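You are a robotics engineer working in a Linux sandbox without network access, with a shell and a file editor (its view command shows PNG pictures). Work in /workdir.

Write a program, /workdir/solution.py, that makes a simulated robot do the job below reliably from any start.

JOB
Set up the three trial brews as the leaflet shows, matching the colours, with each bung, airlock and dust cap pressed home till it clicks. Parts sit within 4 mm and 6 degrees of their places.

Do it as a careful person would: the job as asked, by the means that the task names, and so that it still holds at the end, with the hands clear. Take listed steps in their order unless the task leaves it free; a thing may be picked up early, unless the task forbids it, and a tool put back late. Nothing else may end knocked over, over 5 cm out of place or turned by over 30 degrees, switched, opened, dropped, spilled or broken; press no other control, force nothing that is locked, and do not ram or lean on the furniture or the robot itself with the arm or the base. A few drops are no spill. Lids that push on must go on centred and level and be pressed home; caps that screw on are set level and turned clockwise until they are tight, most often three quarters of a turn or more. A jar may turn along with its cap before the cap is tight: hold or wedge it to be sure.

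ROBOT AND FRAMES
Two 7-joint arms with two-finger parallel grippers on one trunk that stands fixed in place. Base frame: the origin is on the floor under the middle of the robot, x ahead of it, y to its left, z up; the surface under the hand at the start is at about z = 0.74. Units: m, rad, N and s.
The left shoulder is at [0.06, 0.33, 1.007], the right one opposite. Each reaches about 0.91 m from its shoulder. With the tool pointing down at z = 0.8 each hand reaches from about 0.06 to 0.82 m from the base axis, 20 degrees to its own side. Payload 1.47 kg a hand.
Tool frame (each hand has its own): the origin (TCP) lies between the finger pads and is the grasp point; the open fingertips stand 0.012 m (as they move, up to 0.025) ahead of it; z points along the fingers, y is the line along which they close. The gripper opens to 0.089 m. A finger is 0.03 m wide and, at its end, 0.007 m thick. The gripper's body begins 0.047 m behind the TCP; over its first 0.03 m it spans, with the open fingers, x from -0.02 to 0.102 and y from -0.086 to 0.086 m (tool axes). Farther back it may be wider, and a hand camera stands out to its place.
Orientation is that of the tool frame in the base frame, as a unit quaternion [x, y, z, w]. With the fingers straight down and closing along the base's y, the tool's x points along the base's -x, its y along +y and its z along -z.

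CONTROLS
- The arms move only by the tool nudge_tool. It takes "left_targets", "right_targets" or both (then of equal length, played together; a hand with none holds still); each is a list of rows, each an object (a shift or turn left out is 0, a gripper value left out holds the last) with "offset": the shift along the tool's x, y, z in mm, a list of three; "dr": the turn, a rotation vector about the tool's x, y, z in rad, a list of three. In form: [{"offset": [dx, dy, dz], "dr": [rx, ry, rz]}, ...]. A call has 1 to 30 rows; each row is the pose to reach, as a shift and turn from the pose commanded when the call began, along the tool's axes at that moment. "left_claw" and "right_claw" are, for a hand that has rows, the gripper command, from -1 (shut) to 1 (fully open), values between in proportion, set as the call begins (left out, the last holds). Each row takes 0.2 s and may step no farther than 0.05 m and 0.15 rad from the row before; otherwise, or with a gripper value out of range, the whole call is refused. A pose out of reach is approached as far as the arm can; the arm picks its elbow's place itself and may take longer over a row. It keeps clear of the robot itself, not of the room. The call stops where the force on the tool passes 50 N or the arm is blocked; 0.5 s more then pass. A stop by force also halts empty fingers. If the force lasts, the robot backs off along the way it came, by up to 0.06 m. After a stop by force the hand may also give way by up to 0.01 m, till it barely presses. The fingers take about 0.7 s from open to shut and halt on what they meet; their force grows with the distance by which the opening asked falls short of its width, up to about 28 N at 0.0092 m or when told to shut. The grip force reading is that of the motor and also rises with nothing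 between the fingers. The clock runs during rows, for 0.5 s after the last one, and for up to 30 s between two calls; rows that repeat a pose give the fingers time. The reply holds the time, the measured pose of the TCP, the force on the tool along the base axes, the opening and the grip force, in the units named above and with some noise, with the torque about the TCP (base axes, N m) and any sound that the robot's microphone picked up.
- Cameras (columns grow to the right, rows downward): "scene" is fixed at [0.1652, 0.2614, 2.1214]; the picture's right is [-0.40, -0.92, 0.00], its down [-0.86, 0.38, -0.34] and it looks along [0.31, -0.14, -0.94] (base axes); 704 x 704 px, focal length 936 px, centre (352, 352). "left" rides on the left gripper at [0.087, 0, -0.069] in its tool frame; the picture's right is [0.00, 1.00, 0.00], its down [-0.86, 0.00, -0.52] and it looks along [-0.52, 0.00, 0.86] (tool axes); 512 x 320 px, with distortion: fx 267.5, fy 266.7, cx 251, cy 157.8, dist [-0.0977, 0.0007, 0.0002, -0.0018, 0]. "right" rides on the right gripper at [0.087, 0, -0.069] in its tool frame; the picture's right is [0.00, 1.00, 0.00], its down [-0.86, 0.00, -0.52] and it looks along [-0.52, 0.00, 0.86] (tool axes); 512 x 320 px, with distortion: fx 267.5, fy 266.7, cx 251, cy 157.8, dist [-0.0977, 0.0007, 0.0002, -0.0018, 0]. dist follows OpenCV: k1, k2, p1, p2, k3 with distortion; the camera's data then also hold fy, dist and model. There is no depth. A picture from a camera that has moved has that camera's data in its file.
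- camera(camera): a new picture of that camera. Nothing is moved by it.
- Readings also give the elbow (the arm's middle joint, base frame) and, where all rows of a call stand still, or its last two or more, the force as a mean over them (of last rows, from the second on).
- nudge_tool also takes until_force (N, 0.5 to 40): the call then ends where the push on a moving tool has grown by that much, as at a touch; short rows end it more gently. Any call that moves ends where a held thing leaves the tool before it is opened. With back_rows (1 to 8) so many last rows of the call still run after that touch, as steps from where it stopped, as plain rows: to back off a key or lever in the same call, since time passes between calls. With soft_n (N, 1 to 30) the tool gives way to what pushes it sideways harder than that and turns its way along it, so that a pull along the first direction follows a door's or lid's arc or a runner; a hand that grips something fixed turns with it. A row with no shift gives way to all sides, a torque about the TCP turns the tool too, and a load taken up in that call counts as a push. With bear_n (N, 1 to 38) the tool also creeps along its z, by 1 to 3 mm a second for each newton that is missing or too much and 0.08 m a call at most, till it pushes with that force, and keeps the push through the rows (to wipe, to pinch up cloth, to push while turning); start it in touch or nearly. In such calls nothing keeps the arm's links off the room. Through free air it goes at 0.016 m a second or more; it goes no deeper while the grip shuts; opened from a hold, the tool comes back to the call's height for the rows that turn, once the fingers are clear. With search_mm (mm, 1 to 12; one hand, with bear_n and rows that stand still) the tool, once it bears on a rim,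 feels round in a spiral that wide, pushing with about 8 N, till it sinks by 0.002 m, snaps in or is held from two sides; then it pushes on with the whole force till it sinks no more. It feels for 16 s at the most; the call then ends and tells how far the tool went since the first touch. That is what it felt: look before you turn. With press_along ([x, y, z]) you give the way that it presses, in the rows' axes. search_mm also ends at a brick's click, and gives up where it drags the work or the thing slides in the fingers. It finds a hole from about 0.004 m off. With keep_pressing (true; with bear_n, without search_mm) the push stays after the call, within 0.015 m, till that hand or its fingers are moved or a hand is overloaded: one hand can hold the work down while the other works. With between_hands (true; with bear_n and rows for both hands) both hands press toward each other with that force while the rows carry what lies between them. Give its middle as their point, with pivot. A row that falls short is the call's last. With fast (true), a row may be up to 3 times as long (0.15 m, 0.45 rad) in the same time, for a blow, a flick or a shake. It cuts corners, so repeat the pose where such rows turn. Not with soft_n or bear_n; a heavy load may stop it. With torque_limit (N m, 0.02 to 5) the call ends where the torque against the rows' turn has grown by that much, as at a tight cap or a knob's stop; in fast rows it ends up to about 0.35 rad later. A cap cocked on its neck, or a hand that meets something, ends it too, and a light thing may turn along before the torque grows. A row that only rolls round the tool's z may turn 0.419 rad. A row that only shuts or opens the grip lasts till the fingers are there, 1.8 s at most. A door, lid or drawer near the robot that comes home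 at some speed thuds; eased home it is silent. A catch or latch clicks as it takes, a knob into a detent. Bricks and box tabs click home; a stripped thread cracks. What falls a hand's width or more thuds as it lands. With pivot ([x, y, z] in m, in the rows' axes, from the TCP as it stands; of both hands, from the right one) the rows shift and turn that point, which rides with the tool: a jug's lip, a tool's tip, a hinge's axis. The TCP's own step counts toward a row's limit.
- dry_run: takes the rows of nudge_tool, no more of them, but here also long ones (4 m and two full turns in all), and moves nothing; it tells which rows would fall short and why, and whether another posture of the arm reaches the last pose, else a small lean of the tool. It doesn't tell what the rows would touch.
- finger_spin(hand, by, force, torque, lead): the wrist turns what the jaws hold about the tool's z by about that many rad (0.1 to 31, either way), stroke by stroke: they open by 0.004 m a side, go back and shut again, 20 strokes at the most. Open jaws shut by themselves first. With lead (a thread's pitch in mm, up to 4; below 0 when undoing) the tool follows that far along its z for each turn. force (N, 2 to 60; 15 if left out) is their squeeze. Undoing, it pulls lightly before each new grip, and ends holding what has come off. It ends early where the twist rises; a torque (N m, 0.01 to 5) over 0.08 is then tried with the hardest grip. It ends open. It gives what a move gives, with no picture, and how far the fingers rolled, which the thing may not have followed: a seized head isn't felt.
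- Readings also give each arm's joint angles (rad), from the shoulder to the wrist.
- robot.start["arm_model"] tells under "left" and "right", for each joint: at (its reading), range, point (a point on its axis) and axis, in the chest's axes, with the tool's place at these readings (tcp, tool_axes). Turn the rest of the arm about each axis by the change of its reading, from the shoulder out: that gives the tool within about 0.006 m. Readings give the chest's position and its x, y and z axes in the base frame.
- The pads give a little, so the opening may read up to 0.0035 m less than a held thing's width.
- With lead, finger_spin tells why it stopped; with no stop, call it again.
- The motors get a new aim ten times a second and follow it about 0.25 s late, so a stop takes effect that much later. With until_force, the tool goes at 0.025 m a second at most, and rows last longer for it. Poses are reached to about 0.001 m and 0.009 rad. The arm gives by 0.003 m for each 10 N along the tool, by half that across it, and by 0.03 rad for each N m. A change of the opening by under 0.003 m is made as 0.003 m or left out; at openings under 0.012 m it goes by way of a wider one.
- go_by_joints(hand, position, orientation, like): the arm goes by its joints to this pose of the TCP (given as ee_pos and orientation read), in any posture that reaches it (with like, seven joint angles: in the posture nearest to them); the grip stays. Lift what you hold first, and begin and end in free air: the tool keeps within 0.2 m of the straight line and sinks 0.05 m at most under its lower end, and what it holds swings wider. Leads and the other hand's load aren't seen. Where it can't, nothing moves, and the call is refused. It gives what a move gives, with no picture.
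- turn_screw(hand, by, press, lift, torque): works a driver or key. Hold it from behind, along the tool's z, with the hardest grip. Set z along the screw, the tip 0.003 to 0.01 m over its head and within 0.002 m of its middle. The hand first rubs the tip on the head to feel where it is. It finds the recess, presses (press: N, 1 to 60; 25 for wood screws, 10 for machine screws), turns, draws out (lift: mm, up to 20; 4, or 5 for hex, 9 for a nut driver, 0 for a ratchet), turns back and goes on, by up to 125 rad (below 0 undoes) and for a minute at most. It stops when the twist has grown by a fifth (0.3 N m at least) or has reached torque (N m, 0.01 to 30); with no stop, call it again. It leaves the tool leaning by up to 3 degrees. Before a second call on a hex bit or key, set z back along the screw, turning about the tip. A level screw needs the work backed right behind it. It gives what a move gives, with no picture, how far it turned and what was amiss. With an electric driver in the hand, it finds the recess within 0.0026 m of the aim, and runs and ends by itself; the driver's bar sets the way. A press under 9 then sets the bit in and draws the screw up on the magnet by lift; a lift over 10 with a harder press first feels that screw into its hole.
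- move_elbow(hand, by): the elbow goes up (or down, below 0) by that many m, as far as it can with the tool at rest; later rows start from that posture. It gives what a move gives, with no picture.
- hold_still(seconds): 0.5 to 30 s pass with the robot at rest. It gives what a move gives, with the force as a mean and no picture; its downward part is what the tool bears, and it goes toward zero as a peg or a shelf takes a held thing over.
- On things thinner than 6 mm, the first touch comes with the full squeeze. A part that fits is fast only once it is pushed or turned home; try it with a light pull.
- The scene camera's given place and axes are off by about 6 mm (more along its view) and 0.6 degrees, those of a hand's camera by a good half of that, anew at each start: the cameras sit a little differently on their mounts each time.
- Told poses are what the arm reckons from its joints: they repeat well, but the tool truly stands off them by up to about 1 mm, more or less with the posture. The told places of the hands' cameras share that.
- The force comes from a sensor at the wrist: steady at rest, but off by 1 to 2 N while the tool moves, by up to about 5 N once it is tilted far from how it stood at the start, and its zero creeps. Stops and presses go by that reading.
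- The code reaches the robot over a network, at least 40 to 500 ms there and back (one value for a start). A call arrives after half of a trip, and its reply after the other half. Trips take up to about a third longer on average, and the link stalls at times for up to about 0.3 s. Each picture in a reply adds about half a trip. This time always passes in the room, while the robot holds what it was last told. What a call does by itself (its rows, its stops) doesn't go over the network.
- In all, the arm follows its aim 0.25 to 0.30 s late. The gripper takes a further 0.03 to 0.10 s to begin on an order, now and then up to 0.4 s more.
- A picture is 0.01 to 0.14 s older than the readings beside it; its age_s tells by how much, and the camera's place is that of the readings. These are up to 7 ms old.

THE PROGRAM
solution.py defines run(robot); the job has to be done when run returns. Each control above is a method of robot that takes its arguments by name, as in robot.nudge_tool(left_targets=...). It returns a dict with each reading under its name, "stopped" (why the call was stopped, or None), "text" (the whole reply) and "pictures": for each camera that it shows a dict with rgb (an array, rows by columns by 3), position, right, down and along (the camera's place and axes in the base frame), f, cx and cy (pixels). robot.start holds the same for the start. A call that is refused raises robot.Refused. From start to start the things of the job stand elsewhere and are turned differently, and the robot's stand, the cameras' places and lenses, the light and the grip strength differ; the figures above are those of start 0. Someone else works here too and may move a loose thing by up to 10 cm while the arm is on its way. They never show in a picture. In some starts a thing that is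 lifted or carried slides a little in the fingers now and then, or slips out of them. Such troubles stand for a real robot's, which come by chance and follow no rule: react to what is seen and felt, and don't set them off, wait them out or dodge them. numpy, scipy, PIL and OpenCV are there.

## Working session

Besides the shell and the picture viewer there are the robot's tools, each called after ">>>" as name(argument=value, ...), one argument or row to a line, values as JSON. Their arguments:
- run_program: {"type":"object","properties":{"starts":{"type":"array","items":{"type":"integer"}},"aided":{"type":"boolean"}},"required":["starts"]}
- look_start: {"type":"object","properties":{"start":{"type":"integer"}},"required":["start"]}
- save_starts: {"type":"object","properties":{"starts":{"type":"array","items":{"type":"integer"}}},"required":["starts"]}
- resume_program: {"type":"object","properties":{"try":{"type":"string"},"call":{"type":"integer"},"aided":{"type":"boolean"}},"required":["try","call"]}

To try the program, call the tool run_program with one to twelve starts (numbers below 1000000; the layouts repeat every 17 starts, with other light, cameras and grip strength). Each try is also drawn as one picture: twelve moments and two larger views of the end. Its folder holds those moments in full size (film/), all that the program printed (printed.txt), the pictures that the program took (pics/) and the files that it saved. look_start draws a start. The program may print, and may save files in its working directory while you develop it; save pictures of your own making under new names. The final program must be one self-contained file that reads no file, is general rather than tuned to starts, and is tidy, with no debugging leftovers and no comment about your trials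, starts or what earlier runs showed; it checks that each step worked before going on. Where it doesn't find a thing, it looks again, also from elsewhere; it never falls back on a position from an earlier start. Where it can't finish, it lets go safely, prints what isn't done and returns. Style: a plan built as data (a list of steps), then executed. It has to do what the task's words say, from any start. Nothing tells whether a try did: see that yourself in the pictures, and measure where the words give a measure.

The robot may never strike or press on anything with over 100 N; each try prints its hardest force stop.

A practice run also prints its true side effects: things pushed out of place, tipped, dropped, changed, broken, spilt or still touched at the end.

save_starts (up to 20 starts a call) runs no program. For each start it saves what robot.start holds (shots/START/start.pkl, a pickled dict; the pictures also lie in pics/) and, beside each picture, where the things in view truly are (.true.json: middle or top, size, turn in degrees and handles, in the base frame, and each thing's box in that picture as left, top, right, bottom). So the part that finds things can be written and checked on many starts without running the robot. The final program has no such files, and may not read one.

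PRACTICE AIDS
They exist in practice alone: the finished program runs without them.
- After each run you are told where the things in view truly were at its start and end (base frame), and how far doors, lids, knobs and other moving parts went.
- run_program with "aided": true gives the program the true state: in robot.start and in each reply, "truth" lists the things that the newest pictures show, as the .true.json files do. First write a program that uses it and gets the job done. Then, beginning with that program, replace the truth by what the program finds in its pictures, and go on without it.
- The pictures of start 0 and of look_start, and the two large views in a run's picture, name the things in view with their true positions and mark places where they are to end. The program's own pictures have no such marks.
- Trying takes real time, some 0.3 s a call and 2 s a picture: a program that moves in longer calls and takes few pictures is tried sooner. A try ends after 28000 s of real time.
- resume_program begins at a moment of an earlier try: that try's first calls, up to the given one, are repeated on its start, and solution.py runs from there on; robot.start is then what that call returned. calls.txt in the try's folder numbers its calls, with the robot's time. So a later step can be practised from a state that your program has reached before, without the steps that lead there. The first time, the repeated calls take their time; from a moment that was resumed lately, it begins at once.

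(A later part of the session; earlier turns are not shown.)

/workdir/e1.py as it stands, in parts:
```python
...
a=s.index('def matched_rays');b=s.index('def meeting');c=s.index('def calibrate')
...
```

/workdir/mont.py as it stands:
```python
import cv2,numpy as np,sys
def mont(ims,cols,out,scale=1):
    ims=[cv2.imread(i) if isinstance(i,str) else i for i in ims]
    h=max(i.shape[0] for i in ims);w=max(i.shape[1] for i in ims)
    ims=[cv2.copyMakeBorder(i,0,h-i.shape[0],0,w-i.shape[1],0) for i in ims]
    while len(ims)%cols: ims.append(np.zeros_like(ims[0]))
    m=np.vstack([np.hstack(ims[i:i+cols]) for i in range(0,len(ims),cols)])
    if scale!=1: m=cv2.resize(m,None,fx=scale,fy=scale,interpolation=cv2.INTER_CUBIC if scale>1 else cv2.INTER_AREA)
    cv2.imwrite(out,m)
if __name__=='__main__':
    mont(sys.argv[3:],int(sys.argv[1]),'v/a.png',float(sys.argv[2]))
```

>>> run_program(
  starts=[136,137,138,139,140,141,142,143,144,145,146,147],
  aided=false,
)

```text
start 136: the program ran to its end; ended at 1154 s after 686 calls; force stops 0; side effects: none; picture: runs/031_start136/film.png
truly, at the start (base frame, m): bottle holder middle [0.663, -0.006, 0.76], turned 9.0 degrees; trial bottle middle [0.757, 0.4, 0.817], turned -141.0 degrees; trial bottle middle [0.722, 0.251, 0.817], turned 59.0 degrees; trial bottle middle [0.463, 0.372, 0.769], turned 110.0 degrees; bored bung middle [0.761, -0.127, 0.754], turned -54.0 degrees; airlock middle [0.729, -0.202, 0.788], turned 81.0 degrees; dust cap middle [0.616, -0.339, 0.756], turned 104.0 degrees; bored bung middle [0.587, -0.123, 0.755], turned 179.0 degrees; airlock middle [0.844, -0.195, 0.754], turned -177.0 degrees; dust cap middle [0.673, -0.332, 0.756], turned -90.0 degrees;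 bored bung middle [0.55, -0.276, 0.755], turned -81.0 degrees; airlock middle [0.695, -0.258, 0.765], turned -138.0 degrees; dust cap middle [0.673, -0.188, 0.756], turned -90.0 degrees; airlock board middle [0.678, -0.26, 0.756], turned -90.0 degrees; bottle board middle [0.689, 0.339, 0.745], turned -75.0 degrees
truly, at the end (base frame, m): bottle holder middle [0.664, -0.006, 0.76], turned 9.0 degrees; trial bottle middle [0.575, -0.021, 0.821], turned 172.0 degrees; trial bottle middle [0.664, -0.006, 0.821], turned 29.0 degrees; trial bottle middle [0.752, 0.008, 0.821], turned -168.0 degrees; bored bung middle [0.575, -0.021, 0.889], turned -26.0 degrees; airlock middle [0.575, -0.021, 0.919], turned 79.0 degrees; dust cap middle [0.575, -0.021, 0.954], turned 148.0 degrees; bored bung middle [0.664, -0.006, 0.889], turned 108.0 degrees; airlock middle [0.664, -0.006, 0.919], turned -75.0 degrees; dust cap middle [0.664, -0.006, 0.954], turned -105.0 degrees; bored bung middle [0.752, 0.008, 0.889], turned 108.0 degrees; airlock middle [0.752, 0.008, 0.919], turned -76.0 degrees; dust cap middle [0.752, 0.008, 0.954], turned -60.0 degrees
Setback in trying to seat the red bottle: the red bottle is no longer where it was

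start 137: the program ran to its end; ended at 1098 s after 696 calls; force stops 0; side effects: none; picture: runs/031_start137/film.png
truly, at the start (base frame, m): bottle holder middle [0.67, 0.103, 0.76], turned 178.0 degrees; trial bottle middle [0.698, 0.479, 0.817], turned -75.0 degrees; trial bottle middle [0.606, 0.203, 0.784], turned 55.0 degrees; trial bottle middle [0.598, 0.594, 0.769], turned -6.0 degrees; bored bung middle [0.59, -0.237, 0.764], turned -10.0 degrees; airlock middle [0.584, -0.088, 0.762], turned 131.0 degrees; dust cap middle [0.794, -0.224, 0.753], turned 157.0 degrees; bored bung middle [0.579, -0.153, 0.764], turned -54.0 degrees; airlock middle [0.683, -0.229, 0.764], turned 87.0 degrees; dust cap middle [0.661, -0.264, 0.756], turned 79.0 degrees; bored bung middle [0.713, -0.173, 0.764], turned 112.0 degrees; airlock middle [0.713, -0.325, 0.765], turned 16.0 degrees; dust cap middle [0.65, -0.106, 0.756], turned -93.0 degrees; bottle board middle [0.637, 0.387, 0.745], turned -95.0 degrees; airlock board middle [0.674, -0.215, 0.756], turned -92.0 degrees
truly, at the end (base frame, m): bottle holder middle [0.67, 0.103, 0.76], turned 178.0 degrees; trial bottle middle [0.761, 0.101, 0.821], turned -120.0 degrees; trial bottle middle [0.67, 0.104, 0.821], turned 83.0 degrees; trial bottle middle [0.58, 0.107, 0.821], turned 11.0 degrees; bored bung middle [0.761, 0.101, 0.889], turned 2.0 degrees; airlock middle [0.761, 0.101, 0.919], turned -130.0 degrees; dust cap middle [0.761, 0.101, 0.954], turned -166.0 degrees; bored bung middle [0.67, 0.104, 0.889], turned -24.0 degrees; airlock middle [0.67, 0.104, 0.919], turned 54.0 degrees; dust cap middle [0.67, 0.104, 0.954], turned 168.0 degrees; bored bung middle [0.58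, 0.107, 0.889], turned 139.0 degrees; airlock middle [0.581, 0.107, 0.919], turned -60.0 degrees; dust cap middle [0.581, 0.107, 0.954], turned -112.0 degrees
Setback in trying to seat the yellow bottle: there is no way to look at the yellow dot

start 138: the program ran to its end; ended at 904 s after 693 calls; force stops 0; side effects: none; picture: runs/031_start138/film.png
truly, at the start (base frame, m): bottle holder middle [0.58, 0.042, 0.76], turned -155.0 degrees; trial bottle middle [0.682, 0.326, 0.817], turned -102.0 degrees; trial bottle middle [0.825, 0.211, 0.769], turned 98.0 degrees; trial bottle middle [0.569, 0.485, 0.769], turned -180.0 degrees; bored bung middle [0.666, -0.391, 0.764], turned -92.0 degrees; airlock middle [0.764, -0.09, 0.755], turned 88.0 degrees; dust cap middle [0.673, -0.322, 0.756], turned -92.0 degrees; bored bung middle [0.546, -0.254, 0.754], turned -112.0 degrees; airlock middle [0.699, -0.455, 0.759], turned -152.0 degrees; dust cap middle [0.65, -0.216, 0.756], turned 48.0 degrees; bored bung middle [0.619, -0.302, 0.764], turned -82.0 degrees; airlock middle [0.838, -0.285, 0.755], turned -12.0 degrees; dust cap middle [0.714, -0.258, 0.756], turned -2.0 degrees
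truly, at the end (base frame, m): bottle holder middle [0.577, 0.04, 0.76], turned -155.0 degrees; trial bottle middle [0.659, 0.079, 0.821], turned -132.0 degrees; trial bottle middle [0.578, 0.04, 0.821], turned 141.0 degrees; trial bottle middle [0.495, 0.003, 0.821], turned -165.0 degrees; bored bung middle [0.66, 0.079, 0.889], turned -19.0 degrees; airlock middle [0.66, 0.079, 0.919], turned 10.0 degrees; dust cap middle [0.66, 0.079, 0.954], turned -93.0 degrees; bored bung middle [0.578, 0.04, 0.889], turned -71.0 degrees; airlock middle [0.578, 0.04, 0.919], turned -133.0 degrees; dust cap middle [0.578, 0.04, 0.954], turned 107.0 degrees; bored bung middle [0.495, 0.003, 0.889], turned -61.0 degrees; airlock middle [0.495, 0.003, 0.919], turned 75.0 degrees; dust cap middle [0.495, 0.003, 0.954], turned 28.0 degrees

start 139: the program ran to its end; ended at 1023 s after 669 calls; force stops 0; side effects: none; picture: runs/031_start139/film.png
truly, at the start (base frame, m): bottle holder middle [0.674, -0.069, 0.76], turned -96.0 degrees; trial bottle middle [0.7, 0.326, 0.817], turned 81.0 degrees; trial bottle middle [0.69, 0.09, 0.801], turned 174.0 degrees; trial bottle middle [0.625, 0.239, 0.817], turned -14.0 degrees; bored bung middle [0.591, -0.447, 0.755], turned -98.0 degrees; airlock middle [0.899, -0.271, 0.754], turned -179.0 degrees; dust cap middle [0.709, -0.345, 0.756], turned -136.0 degrees; bored bung middle [0.62, -0.292, 0.764], turned 134.0 degrees; airlock middle [0.803, -0.36, 0.788], turned -90.0 degrees; dust cap middle [0.73, -0.416, 0.756], turned -24.0 degrees; bored bung middle [0.664, -0.403, 0.764], turned -85.0 degrees; airlock middle [0.769, -0.498, 0.758], turned -32.0 degrees; dust cap middle [0.733, -0.267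, 0.756], turned -113.0 degrees; airlock board middle [0.728, -0.36, 0.756], turned -90.0 degrees
truly, at the end (base frame, m): bottle holder middle [0.674, -0.069, 0.76], turned -96.0 degrees; trial bottle middle [0.685, 0.021, 0.821], turned 50.0 degrees; trial bottle middle [0.674, -0.068, 0.821], turned 164.0 degrees; trial bottle middle [0.665, -0.158, 0.821], turned -59.0 degrees; bored bung middle [0.685, 0.021, 0.889], turned 24.0 degrees; airlock middle [0.685, 0.021, 0.919], turned 119.0 degrees; dust cap middle [0.685, 0.021, 0.954], turned -135.0 degrees; bored bung middle [0.674, -0.068, 0.889], turned 164.0 degrees; airlock middle [0.674, -0.068, 0.919], turned -58.0 degrees; dust cap middle [0.674, -0.068, 0.954], turned 22.0 degrees; bored bung middle [0.665, -0.158, 0.889], turned -42.0 degrees; airlock middle [0.665, -0.158, 0.919], turned -46.0 degrees; dust cap middle [0.666, -0.158, 0.954], turned -113.0 degrees
Setback in trying to bring far parts within easy reach: the red airlock is no longer where it was

start 140: the program ran to its end; ended at 820 s after 599 calls; force stops 0; side effects: none; picture: runs/031_start140/film.png
truly, at the start (base frame, m): bottle holder middle [0.521, 0.057, 0.76], turned -7.0 degrees; trial bottle middle [0.593, 0.579, 0.769], turned 1.0 degrees; trial bottle middle [0.554, 0.303, 0.817], turned 102.0 degrees; trial bottle middle [0.616, 0.404, 0.817], turned -19.0 degrees; bored bung middle [0.458, -0.219, 0.764], turned -122.0 degrees; airlock middle [0.679, -0.173, 0.788], turned -118.0 degrees; dust cap middle [0.585, -0.216, 0.756], turned 19.0 degrees; bored bung middle [0.546, -0.103, 0.764], turned -118.0 degrees; airlock middle [0.646, -0.237, 0.788], turned -118.0 degrees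; dust cap middle [0.548, -0.281, 0.756], turned -21.0 degrees; bored bung middle [0.47, -0.144, 0.754], turned -165.0 degrees; airlock middle [0.707, -0.335, 0.755], turned 144.0 degrees; dust cap middle [0.641, -0.103, 0.754], turned -102.0 degrees; airlock board middle [0.579, -0.202, 0.756], turned -118.0 degrees; bottle board middle [0.565, 0.39, 0.745], turned -90.0 degrees
truly, at the end (base frame, m): bottle holder middle [0.521, 0.058, 0.76], turned -7.0 degrees; trial bottle middle [0.432, 0.068, 0.821], turned -6.0 degrees; trial bottle middle [0.522, 0.058, 0.821], turned 57.0 degrees; trial bottle middle [0.61, 0.047, 0.821], turned -48.0 degrees; bored bung middle [0.432, 0.068, 0.889], turned -78.0 degrees; airlock middle [0.432, 0.068, 0.919], turned -87.0 degrees; dust cap middle [0.432, 0.068, 0.954], turned 66.0 degrees; bored bung middle [0.522, 0.058, 0.889], turned -79.0 degrees; airlock middle [0.522, 0.058, 0.919], turned -104.0 degrees; dust cap middle [0.522, 0.058, 0.954], turned 38.0 degrees; bored bung middle [0.61, 0.047, 0.889], turned 77.0 degrees; airlock middle [0.61, 0.047, 0.919], turned 152.0 degrees; dust cap middle [0.61, 0.047, 0.954], turned -105.0 degrees
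Setback in trying to seat the yellow bung: the yellow bung is no longer where it was

start 141: the program ran to its end; ended at 909 s after 607 calls; force stops 0; side effects: none; picture: runs/031_start141/film.png
truly, at the start (base frame, m): bottle holder middle [0.617, -0.102, 0.76], turned 103.0 degrees; trial bottle middle [0.599, 0.279, 0.817], turned 8.0 degrees; trial bottle middle [0.578, 0.115, 0.817], turned -165.0 degrees; trial bottle middle [0.473, 0.238, 0.817], turned 174.0 degrees; bored bung middle [0.473, -0.487, 0.764], turned -119.0 degrees; airlock middle [0.723, -0.335, 0.755], turned -3.0 degrees; dust cap middle [0.571, -0.395, 0.756], turned -91.0 degrees; bored bung middle [0.468, -0.313, 0.764], turned 36.0 degrees; airlock middle [0.651, -0.397, 0.788], turned -91.0 degrees; dust cap middle [0.538, -0.483, 0.756], turned -134.0 degrees; bored bung middle [0.514, -0.378, 0.764], turned 149.0 degrees; airlock middle [0.646, -0.538, 0.755], turned -84.0 degrees; dust cap middle [0.575, -0.291, 0.756], turned 97.0 degrees; airlock board middle [0.576, -0.395, 0.756], turned -91.0 degrees; bottle board middle [0.545, 0.191, 0.745], turned -97.0 degrees
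truly, at the end (base frame, m): bottle holder middle [0.618, -0.101, 0.76], turned 103.0 degrees; trial bottle middle [0.639, -0.19, 0.821], turned 23.0 degrees; trial bottle middle [0.618, -0.101, 0.821], turned 151.0 degrees; trial bottle middle [0.599, -0.013, 0.821], turned 176.0 degrees; bored bung middle [0.639, -0.19, 0.889], turned -53.0 degrees; airlock middle [0.639, -0.19, 0.919], turned 82.0 degrees; dust cap middle [0.639, -0.19, 0.954], turned -90.0 degrees; bored bung middle [0.618, -0.101, 0.889], turned 51.0 degrees; airlock middle [0.618, -0.101, 0.919], turned -63.0 degrees; dust cap middle [0.618, -0.101, 0.954], turned -97.0 degrees; bored bung middle [0.599, -0.013, 0.889], turned 180.0 degrees; airlock middle [0.599, -0.013, 0.919], turned 54.0 degrees; dust cap middle [0.599, -0.013, 0.954], turned 105.0 degrees

start 142: the program ran to its end; ended at 911 s after 694 calls; force stops 0; side effects: none; picture: runs/031_start142/film.png
truly, at the start (base frame, m): bottle holder middle [0.497, 0.052, 0.76], turned -139.0 degrees; trial bottle middle [0.697, 0.32, 0.817], turned 24.0 degrees; trial bottle middle [0.551, 0.251, 0.817], turned -94.0 degrees; trial bottle middle [0.436, 0.383, 0.769], turned -101.0 degrees; bored bung middle [0.529, -0.359, 0.764], turned 12.0 degrees; airlock middle [0.695, -0.198, 0.788], turned -87.0 degrees; dust cap middle [0.606, -0.271, 0.756], turned -120.0 degrees; bored bung middle [0.521, -0.177, 0.764], turned -175.0 degrees; airlock middle [0.751, -0.267, 0.775], turned -70.0 degrees; dust cap middle [0.623, -0.346, 0.756], turned -87.0 degrees; bored bung middle [0.69, -0.133, 0.755], turned 3.0 degrees; airlock middle [0.703, -0.341, 0.788], turned -87.0 degrees; dust cap middle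 [0.596, -0.169, 0.756], turned -92.0 degrees; bottle board middle [0.617, 0.341, 0.745], turned -99.0 degrees; airlock board middle [0.624, -0.274, 0.756], turned -87.0 degrees
truly, at the end (base frame, m): bottle holder middle [0.496, 0.051, 0.76], turned -139.0 degrees; trial bottle middle [0.564, 0.111, 0.821], turned -24.0 degrees; trial bottle middle [0.495, 0.052, 0.821], turned -108.0 degrees; trial bottle middle [0.427, -0.008, 0.821], turned 125.0 degrees; bored bung middle [0.564, 0.111, 0.889], turned 40.0 degrees; airlock middle [0.564, 0.111, 0.919], turned -53.0 degrees; dust cap middle [0.564, 0.111, 0.954], turned -90.0 degrees; bored bung middle [0.495, 0.052, 0.889], turned -177.0 degrees; airlock middle [0.495, 0.052, 0.919], turned 67.0 degrees; dust cap middle [0.495, 0.052, 0.954], turned -44.0 degrees; bored bung middle [0.427, -0.008, 0.889], turned 60.0 degrees; airlock middle [0.428, -0.008, 0.919], turned -12.0 degrees; dust cap middle [0.428, -0.008, 0.954], turned -47.0 degrees
Setback in trying to seat the red bung: the red bung is no longer where it was
Setback in trying to seat the yellow dust cap: the yellow dust cap slipped out of the fingers

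start 143: the program ran to its end; ended at 964 s after 658 calls; force stops 0; side effects: none; picture: runs/031_start143/film.png
truly, at the start (base frame, m): bottle holder middle [0.542, 0.01, 0.76], turned -61.0 degrees; trial bottle middle [0.614, 0.326, 0.817], turned 99.0 degrees; trial bottle middle [0.485, 0.231, 0.817], turned -33.0 degrees; trial bottle middle [0.444, 0.511, 0.769], turned 15.0 degrees; bored bung middle [0.488, -0.366, 0.764], turned -80.0 degrees; airlock middle [0.741, -0.198, 0.755], turned -177.0 degrees; dust cap middle [0.566, -0.28, 0.756], turned 144.0 degrees; bored bung middle [0.464, -0.224, 0.764], turned -80.0 degrees; airlock middle [0.72, -0.307, 0.754], turned -171.0 degrees; dust cap middle [0.589, -0.376, 0.756], turned 97.0 degrees; bored bung middle [0.504, -0.298, 0.764], turned -163.0 degrees; airlock middle [0.692, -0.427, 0.754], turned 102.0 degrees; dust cap middle [0.511, -0.199, 0.756], turned -154.0 degrees; bottle board middle [0.52, 0.328, 0.745], turned -73.0 degrees; airlock board middle [0.55, -0.283, 0.756], turned -80.0 degrees
truly, at the end (base frame, m): bottle holder middle [0.541, 0.009, 0.76], turned -61.0 degrees; trial bottle middle [0.499, 0.089, 0.821], turned 70.0 degrees; trial bottle middle [0.542, 0.009, 0.821], turned -47.0 degrees; trial bottle middle [0.584, -0.07, 0.821], turned 20.0 degrees; bored bung middle [0.499, 0.089, 0.889], turned -50.0 degrees; airlock middle [0.499, 0.089, 0.919], turned 178.0 degrees; dust cap middle [0.499, 0.089, 0.954], turned -171.0 degrees; bored bung middle [0.542, 0.009, 0.889], turned -65.0 degrees; airlock middle [0.542, 0.009, 0.919], turned 45.0 degrees; dust cap middle [0.542, 0.01, 0.954], turned 127.0 degrees; bored bung middle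 [0.584, -0.07, 0.889], turned -149.0 degrees; airlock middle [0.584, -0.07, 0.919], turned 134.0 degrees; dust cap middle [0.584, -0.07, 0.954], turned -128.0 degrees

start 144: the program ran to its end; ended at 1165 s after 746 calls; force stops 0; side effects: none; picture: runs/031_start144/film.png
truly, at the start (base frame, m): bottle holder middle [0.612, 0.065, 0.76], turned -158.0 degrees; trial bottle middle [0.459, 0.327, 0.769], turned -90.0 degrees; trial bottle middle [0.696, 0.245, 0.817], turned 71.0 degrees; trial bottle middle [0.64, 0.544, 0.769], turned 4.0 degrees; bored bung middle [0.549, -0.313, 0.755], turned -88.0 degrees; airlock middle [0.775, -0.161, 0.788], turned -84.0 degrees; dust cap middle [0.617, -0.275, 0.756], turned 172.0 degrees; bored bung middle [0.517, -0.18, 0.754], turned -87.0 degrees; airlock middle [0.836, -0.224, 0.754], turned 4.0 degrees; dust cap middle [0.656, -0.358, 0.756], turned -137.0 degrees; bored bung middle [0.542, -0.244, 0.755], turned -91.0 degrees; airlock middle [0.835, -0.308, 0.754], turned 177.0 degrees; dust cap middle [0.676, -0.187, 0.756], turned -94.0 degrees; airlock board middle [0.676, -0.259, 0.756], turned -94.0 degrees
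truly, at the end (base frame, m): bottle holder middle [0.613, 0.066, 0.76], turned -158.0 degrees; trial bottle middle [0.697, 0.1, 0.821], turned 82.0 degrees; trial bottle middle [0.613, 0.066, 0.821], turned 56.0 degrees; trial bottle middle [0.53, 0.032, 0.821], turned 32.0 degrees; bored bung middle [0.697, 0.1, 0.889], turned -179.0 degrees; airlock middle [0.697, 0.1, 0.919], turned -84.0 degrees; dust cap middle [0.697, 0.1, 0.954], turned -173.0 degrees; bored bung middle [0.613, 0.066, 0.889], turned 0.0 degrees; airlock middle [0.613, 0.066, 0.919], turned 120.0 degrees; dust cap middle [0.613, 0.066, 0.954], turned -138.0 degrees; bored bung middle [0.53, 0.032, 0.889], turned -116.0 degrees; airlock middle [0.53, 0.032, 0.919], turned -93.0 degrees; dust cap middle [0.53, 0.032, 0.954], turned -94.0 degrees
Setback in trying to bring far parts within easy reach: the blue airlock is no longer where it was

start 145: the program ran to its end; ended at 888 s after 632 calls; force stops 0; side effects: none; picture: runs/031_start145/film.png
truly, at the start (base frame, m): bottle holder middle [0.65, -0.061, 0.76], turned -159.0 degrees; trial bottle middle [0.72, 0.212, 0.817], turned 35.0 degrees; trial bottle middle [0.582, 0.129, 0.817], turned 17.0 degrees; trial bottle middle [0.629, 0.291, 0.817], turned 166.0 degrees; bored bung middle [0.613, -0.347, 0.764], turned 51.0 degrees; airlock middle [0.819, -0.268, 0.755], turned 1.0 degrees; dust cap middle [0.672, -0.36, 0.756], turned -90.0 degrees; bored bung middle [0.574, -0.274, 0.764], turned -157.0 degrees; airlock middle [0.609, -0.45, 0.765], turned -4.0 degrees; dust cap middle [0.673, -0.449, 0.756], turned -110.0 degrees; bored bung middle [0.556, -0.409, 0.754], turned 91.0 degrees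; airlock middle [0.816, -0.429, 0.755], turned -1.0 degrees; dust cap middle [0.654, -0.258, 0.756], turned -76.0 degrees
truly, at the end (base frame, m): bottle holder middle [0.65, -0.061, 0.76], turned -159.0 degrees; trial bottle middle [0.734, -0.029, 0.821], turned 20.0 degrees; trial bottle middle [0.652, -0.061, 0.821], turned 30.0 degrees; trial bottle middle [0.566, -0.092, 0.821], turned 90.0 degrees; bored bung middle [0.734, -0.029, 0.889], turned 126.0 degrees; airlock middle [0.734, -0.029, 0.919], turned -15.0 degrees; dust cap middle [0.734, -0.029, 0.954], turned -15.0 degrees; bored bung middle [0.652, -0.061, 0.889], turned -172.0 degrees; airlock middle [0.652, -0.061, 0.919], turned -89.0 degrees; dust cap middle [0.652, -0.061, 0.954], turned -50.0 degrees; bored bung middle [0.566, -0.092, 0.889], turned 138.0 degrees; airlock middle [0.566, -0.092, 0.919], turned 89.0 degrees; dust cap middle [0.566, -0.092, 0.954], turned -75.0 degrees

start 146: the program ran to its end; ended at 931 s after 671 calls; force stops 0; side effects: none; picture: runs/031_start146/film.png
truly, at the start (base frame, m): bottle holder middle [0.554, -0.097, 0.76], turned -43.0 degrees; trial bottle middle [0.704, 0.167, 0.817], turned 92.0 degrees; trial bottle middle [0.553, 0.119, 0.817], turned 160.0 degrees; trial bottle middle [0.58, 0.22, 0.817], turned 76.0 degrees; bored bung middle [0.543, -0.511, 0.764], turned 27.0 degrees; airlock middle [0.455, -0.41, 0.755], turned -38.0 degrees; dust cap middle [0.639, -0.356, 0.756], turned 96.0 degrees; bored bung middle [0.571, -0.367, 0.764], turned 3.0 degrees; airlock middle [0.703, -0.41, 0.788], turned -90.0 degrees; dust cap middle [0.653, -0.487, 0.756], turned 171.0 degrees; bored bung middle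 [0.562, -0.438, 0.764], turned 6.0 degrees; airlock middle [0.773, -0.48, 0.755], turned 0.0 degrees; dust cap middle [0.636, -0.294, 0.754], turned -144.0 degrees; airlock board middle [0.628, -0.41, 0.756], turned -90.0 degrees; bottle board middle [0.633, 0.207, 0.745], turned -83.0 degrees
truly, at the end (base frame, m): bottle holder middle [0.554, -0.097, 0.76], turned -43.0 degrees; trial bottle middle [0.489, -0.036, 0.821], turned 77.0 degrees; trial bottle middle [0.555, -0.097, 0.821], turned 116.0 degrees; trial bottle middle [0.62, -0.158, 0.821], turned 60.0 degrees; bored bung middle [0.489, -0.036, 0.889], turned 100.0 degrees; airlock middle [0.489, -0.036, 0.919], turned -126.0 degrees; dust cap middle [0.489, -0.036, 0.954], turned 141.0 degrees; bored bung middle [0.555, -0.097, 0.889], turned 22.0 degrees; airlock middle [0.555, -0.097, 0.919], turned -43.0 degrees; dust cap middle [0.555, -0.097, 0.954], turned -159.0 degrees; bored bung middle [0.62, -0.158, 0.889], turned 48.0 degrees; airlock middle [0.62, -0.158, 0.919], turned 63.0 degrees; dust cap middle [0.62, -0.158, 0.954], turned -139.0 degrees

start 147: the program ran to its end; ended at 1113 s after 661 calls; force stops 0; side effects: none; picture: runs/031_start147/film.png
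truly, at the start (base frame, m): bottle holder middle [0.591, -0.053, 0.76], turned 177.0 degrees; trial bottle middle [0.591, 0.197, 0.817], turned -82.0 degrees; trial bottle middle [0.646, 0.023, 0.797], turned 154.0 degrees; trial bottle middle [0.5, 0.201, 0.817], turned 142.0 degrees; bored bung middle [0.476, -0.464, 0.764], turned -101.0 degrees; airlock middle [0.557, -0.312, 0.765], turned 82.0 degrees; dust cap middle [0.484, -0.349, 0.756], turned -79.0 degrees; bored bung middle [0.42, -0.518, 0.754], turned 124.0 degrees; airlock middle [0.617, -0.497, 0.765], turned -153.0 degrees; dust cap middle [0.56, -0.511, 0.756], turned 54.0 degrees; bored bung middle [0.603, -0.427, 0.764], turned 117.0 degrees; airlock middle [0.71, -0.527, 0.755], turned -36.0 degrees; dust cap middle [0.535, -0.422, 0.756], turned -122.0 degrees; airlock board middle [0.578, -0.41, 0.756], turned -90.0 degrees; bottle board middle [0.542, 0.19, 0.745], turned -82.0 degrees
truly, at the end (base frame, m): bottle holder middle [0.591, -0.052, 0.76], turned 177.0 degrees; trial bottle middle [0.681, -0.056, 0.821], turned -83.0 degrees; trial bottle middle [0.59, -0.051, 0.821], turned -172.0 degrees; trial bottle middle [0.501, -0.046, 0.821], turned 127.0 degrees; bored bung middle [0.681, -0.056, 0.889], turned -87.0 degrees; airlock middle [0.681, -0.056, 0.919], turned 9.0 degrees; dust cap middle [0.681, -0.056, 0.954], turned -94.0 degrees; bored bung middle [0.59, -0.051, 0.889], turned 20.0 degrees; airlock middle [0.59, -0.051, 0.919], turned -90.0 degrees; dust cap middle [0.59, -0.051, 0.954], turned 85.0 degrees; bored bung middle [0.501, -0.046, 0.889], turned 159.0 degrees
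Setback in trying to bring far parts within easy reach: the yellow airlock is not seen in the fingers
Setback in trying to seat the red airlock: the red airlock is no longer where it was
```

```bash
cd /workdir && cat endpics.py && python3 endpics.py 031 && ls runs/031_start147 runs/031_start147/film
```

```text
import sys,glob,cv2,numpy as np
rows=[]
for d in sorted(glob.glob(f'runs/{sys.argv[1]}_start*')):
    ps=sorted(glob.glob(d+'/pics/*.png'),key=lambda p:int(p.split('/')[-1].split('_')[0]))
    ims=[cv2.resize(cv2.imread(p),(384,240)) for p in (ps[-8],ps[-2])]
    cv2.putText(ims[0],d.split('start')[1],(4,20),0,0.7,(255,255,255),2)
    rows.append(np.hstack(ims))
if len(rows)%2: rows.append(rows[0]*0)
cv2.imwrite('v/a.png',np.vstack([np.hstack(rows[i:i+2]) for i in range(0,len(rows),2)]))
runs/031_start147:
calls.txt
film
film.png
pics
printed.txt
solution.py

runs/031_start147/film:
00_0s.png
01_39s.png
02_106s.png
03_134s.png
04_190s.png
05_267s.png
06_379s.png
07_524s.png
08_722s.png
09_847s.png
10_995s.png
11_1113s.png
```

View /workdir/runs/031_start147/film.png

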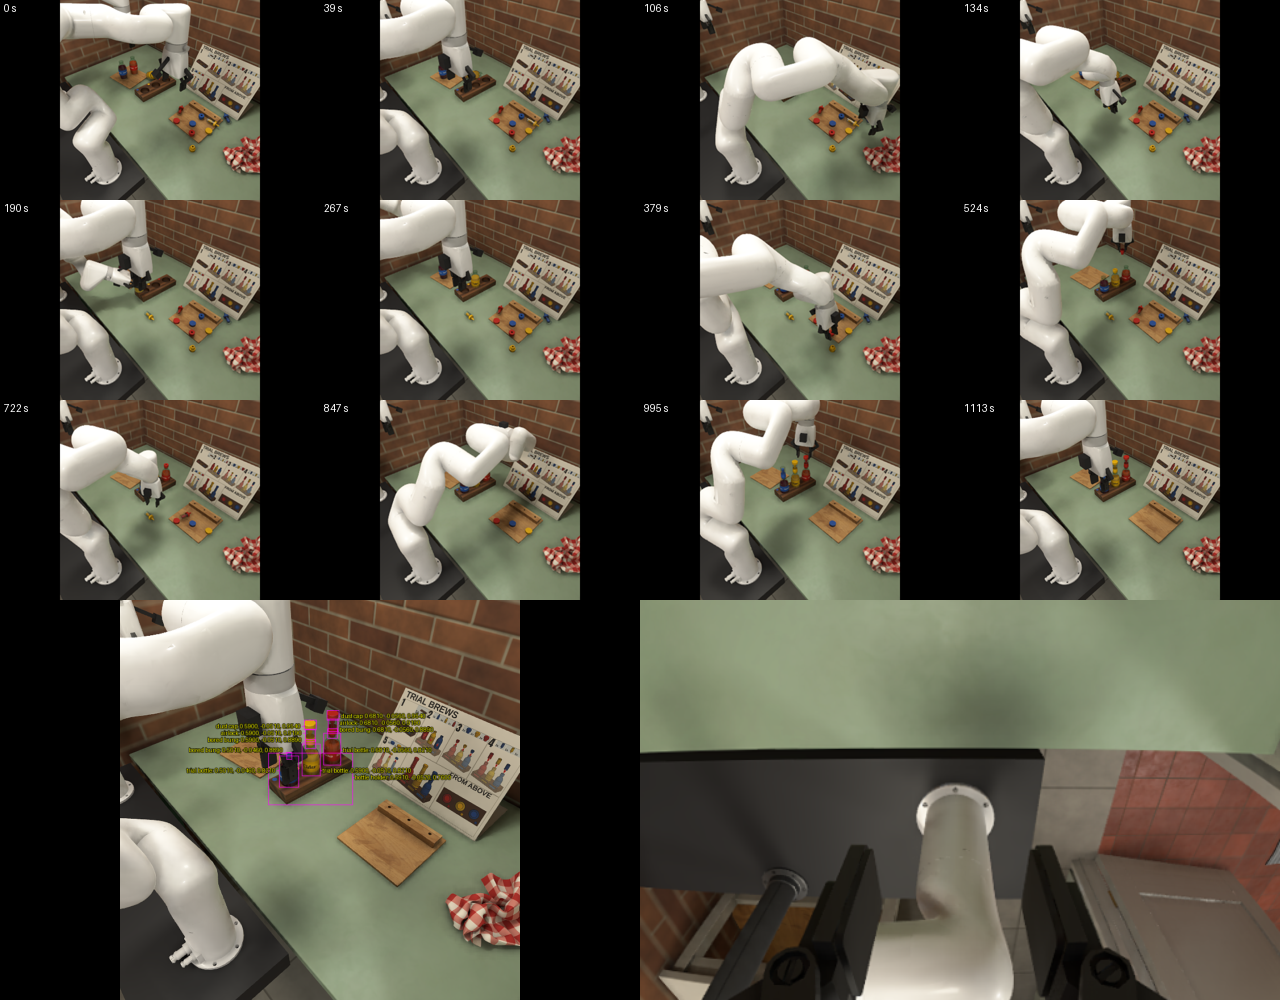

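View /workdir/v/a.png

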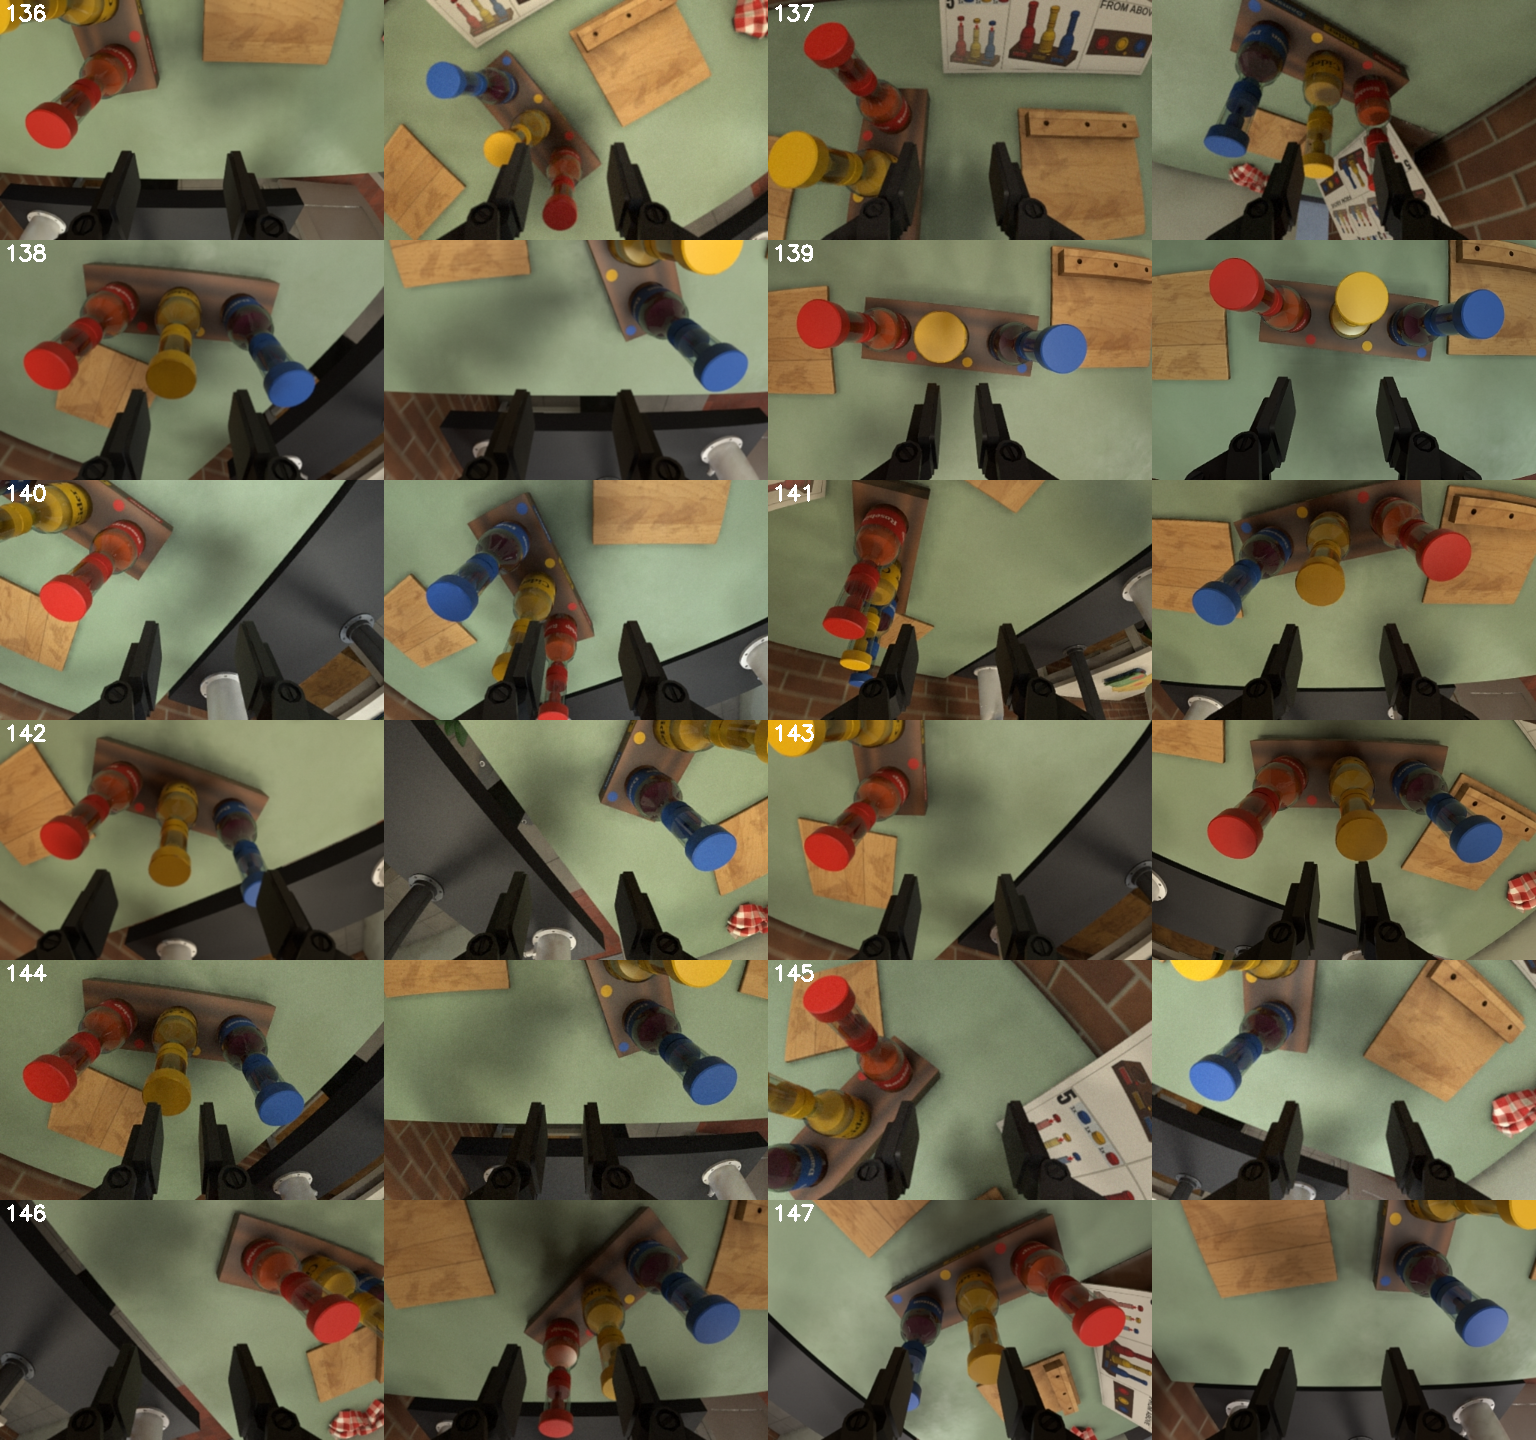

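```bash
cd /workdir && head -5 runs/031_start147/calls.txt; for d in runs/031_start*; do echo $d $(grep -c -i "snap\|click" $d/calls.txt) $(grep -c -i "thud" $d/calls.txt) $(grep -i -c "stop" $d/calls.txt); done; grep -i "left the\|thud" runs/031_start*/calls.txt | cut -c1-200; ls runs/031_start147/pics | head -5; cat pv.py
```

```text
1 1.3 s nudge_tool
2 3.9 s go_by_joints
3 6.4 s go_by_joints
4 9.6 s go_by_joints
5 11.0 s hold_still
runs/031_start136 0 0 0
runs/031_start137 0 0 0
runs/031_start138 0 0 0
runs/031_start139 0 0 0
runs/031_start140 0 0 0
runs/031_start141 0 0 0
runs/031_start142 0 0 0
runs/031_start143 0 0 0
runs/031_start144 0 0 0
runs/031_start145 0 0 0
runs/031_start146 0 0 0
runs/031_start147 0 0 0
000_left.json
000_left.png
000_right.json
000_right.png
000_scene.json
# python3 pv.py run n0 n1 cols scale : montage of the pictures taken in my calls n0..n1
import sys,glob,pickle,cv2
from mont import mont
d='runs/'+sys.argv[1];n0,n1=int(sys.argv[2]),int(sys.argv[3])
files=sorted(glob.glob(d+'/pics/*.png'),key=lambda f:int(f.split('/')[-1].split('_')[0]))[3:]
f=open(d+'/rec.pkl','rb');pickle.load(f);n=0;ims=[]
while True:
    try: nm,k,r=pickle.load(f)
    except Exception: break
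    if isinstance(r,str): continue
    n+=1
    for h in r['pictures']:
        fn=files.pop(0)
        if n0<=n<=n1:
            im=cv2.imread(fn);cv2.putText(im,str(n),(5,20),0,0.6,(255,255,255),2);ims.append(im);print(n,fn)
mont(ims,int(sys.argv[4]),'v/a.png',float(sys.argv[5]))
```

```bash
cd /workdir && cat mont.py | head -20; ls runs/031_start147/pics | grep png | wc -l; python3 - <<'E'
import glob,cv2
from mont import mont
fs=sorted(glob.glob('runs/031_start147/pics/*.png'),key=lambda f:int(f.split('/')[-1].split('_')[0]))
ims=[]
for f in fs[13:33]:
    im=cv2.imread(f);cv2.putText(im,f.split('/')[-1],(5,20),0,0.6,(255,255,255),2);ims.append(im)
mont(ims,4,'v/a.png',0.7)
E
```

```text
import cv2,numpy as np,sys
def mont(ims,cols,out,scale=1):
    ims=[cv2.imread(i) if isinstance(i,str) else i for i in ims]
    h=max(i.shape[0] for i in ims);w=max(i.shape[1] for i in ims)
    ims=[cv2.copyMakeBorder(i,0,h-i.shape[0],0,w-i.shape[1],0) for i in ims]
    while len(ims)%cols: ims.append(np.zeros_like(ims[0]))
    m=np.vstack([np.hstack(ims[i:i+cols]) for i in range(0,len(ims),cols)])
    if scale!=1: m=cv2.resize(m,None,fx=scale,fy=scale,interpolation=cv2.INTER_CUBIC if scale>1 else cv2.INTER_AREA)
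    cv2.imwrite(out,m)
if __name__=='__main__':
    mont(sys.argv[3:],int(sys.argv[1]),'v/a.png',float(sys.argv[2]))
123
```

View /workdir/v/a.png

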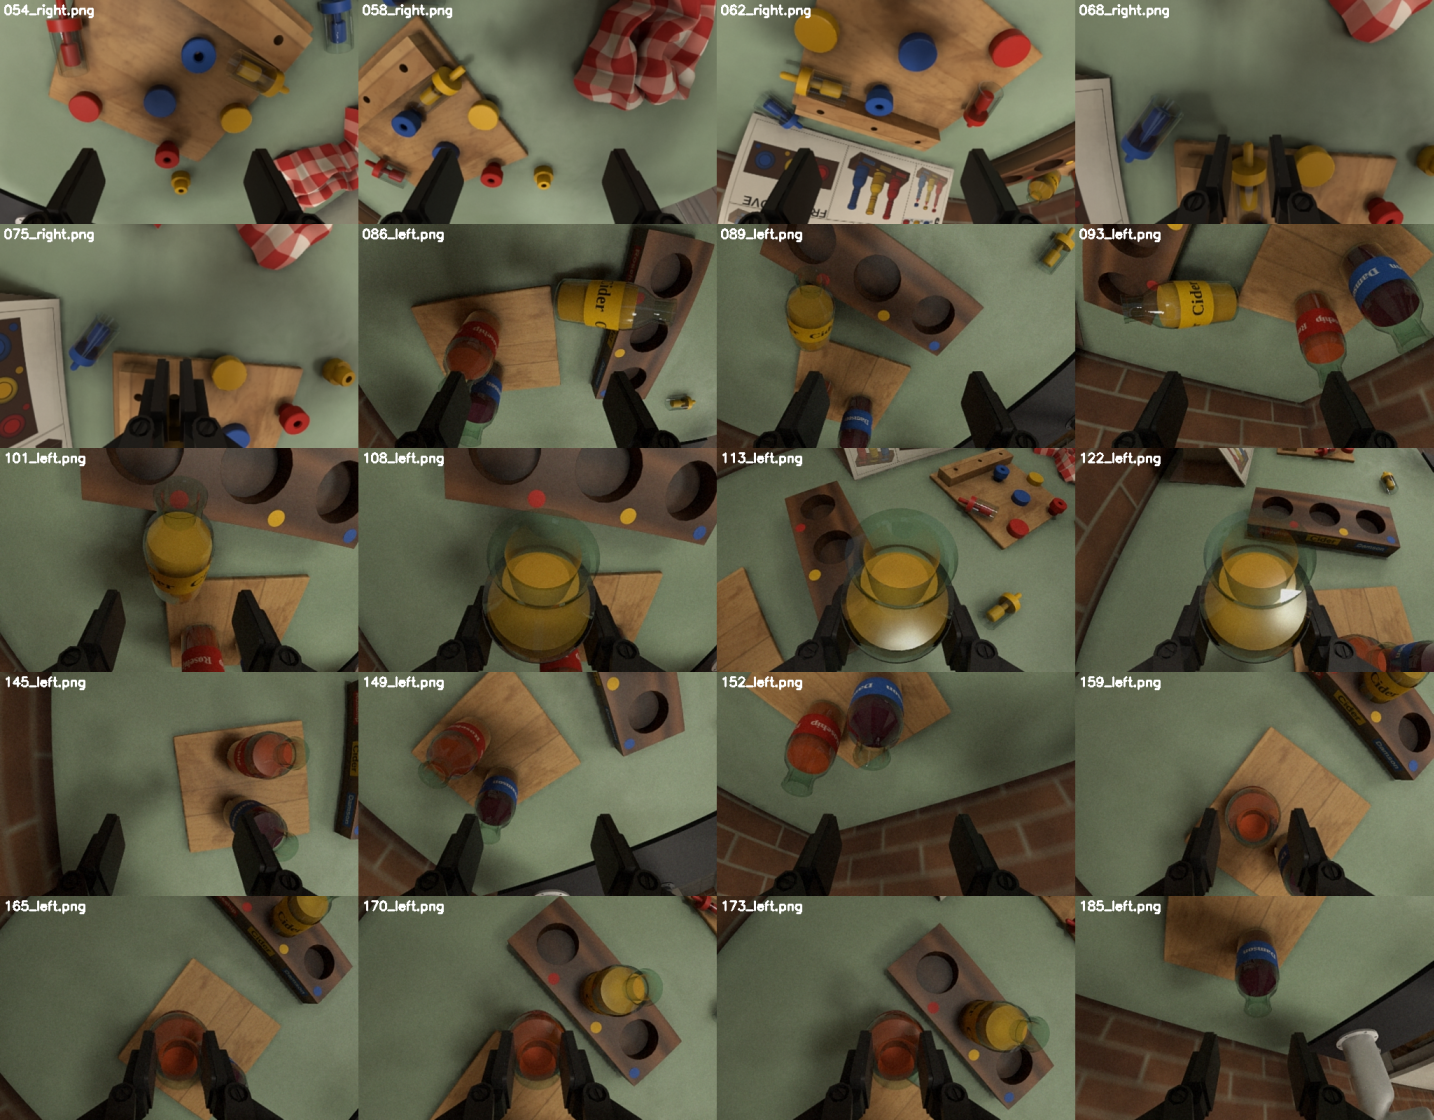

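```bash
cd /workdir && python3 - <<'E'
import glob,cv2
from mont import mont
fs=sorted(glob.glob('runs/031_start142/pics/*.png'),key=lambda f:int(f.split('/')[-1].split('_')[0]))
ims=[]
for f in fs[-46:-16]:
    im=cv2.imread(f);cv2.putText(im,f.split('/')[-1],(5,20),0,0.7,(255,255,255),2);ims.append(im)
mont(ims,5,'v/a.png',0.55)
E
```

```text
(no output)
```

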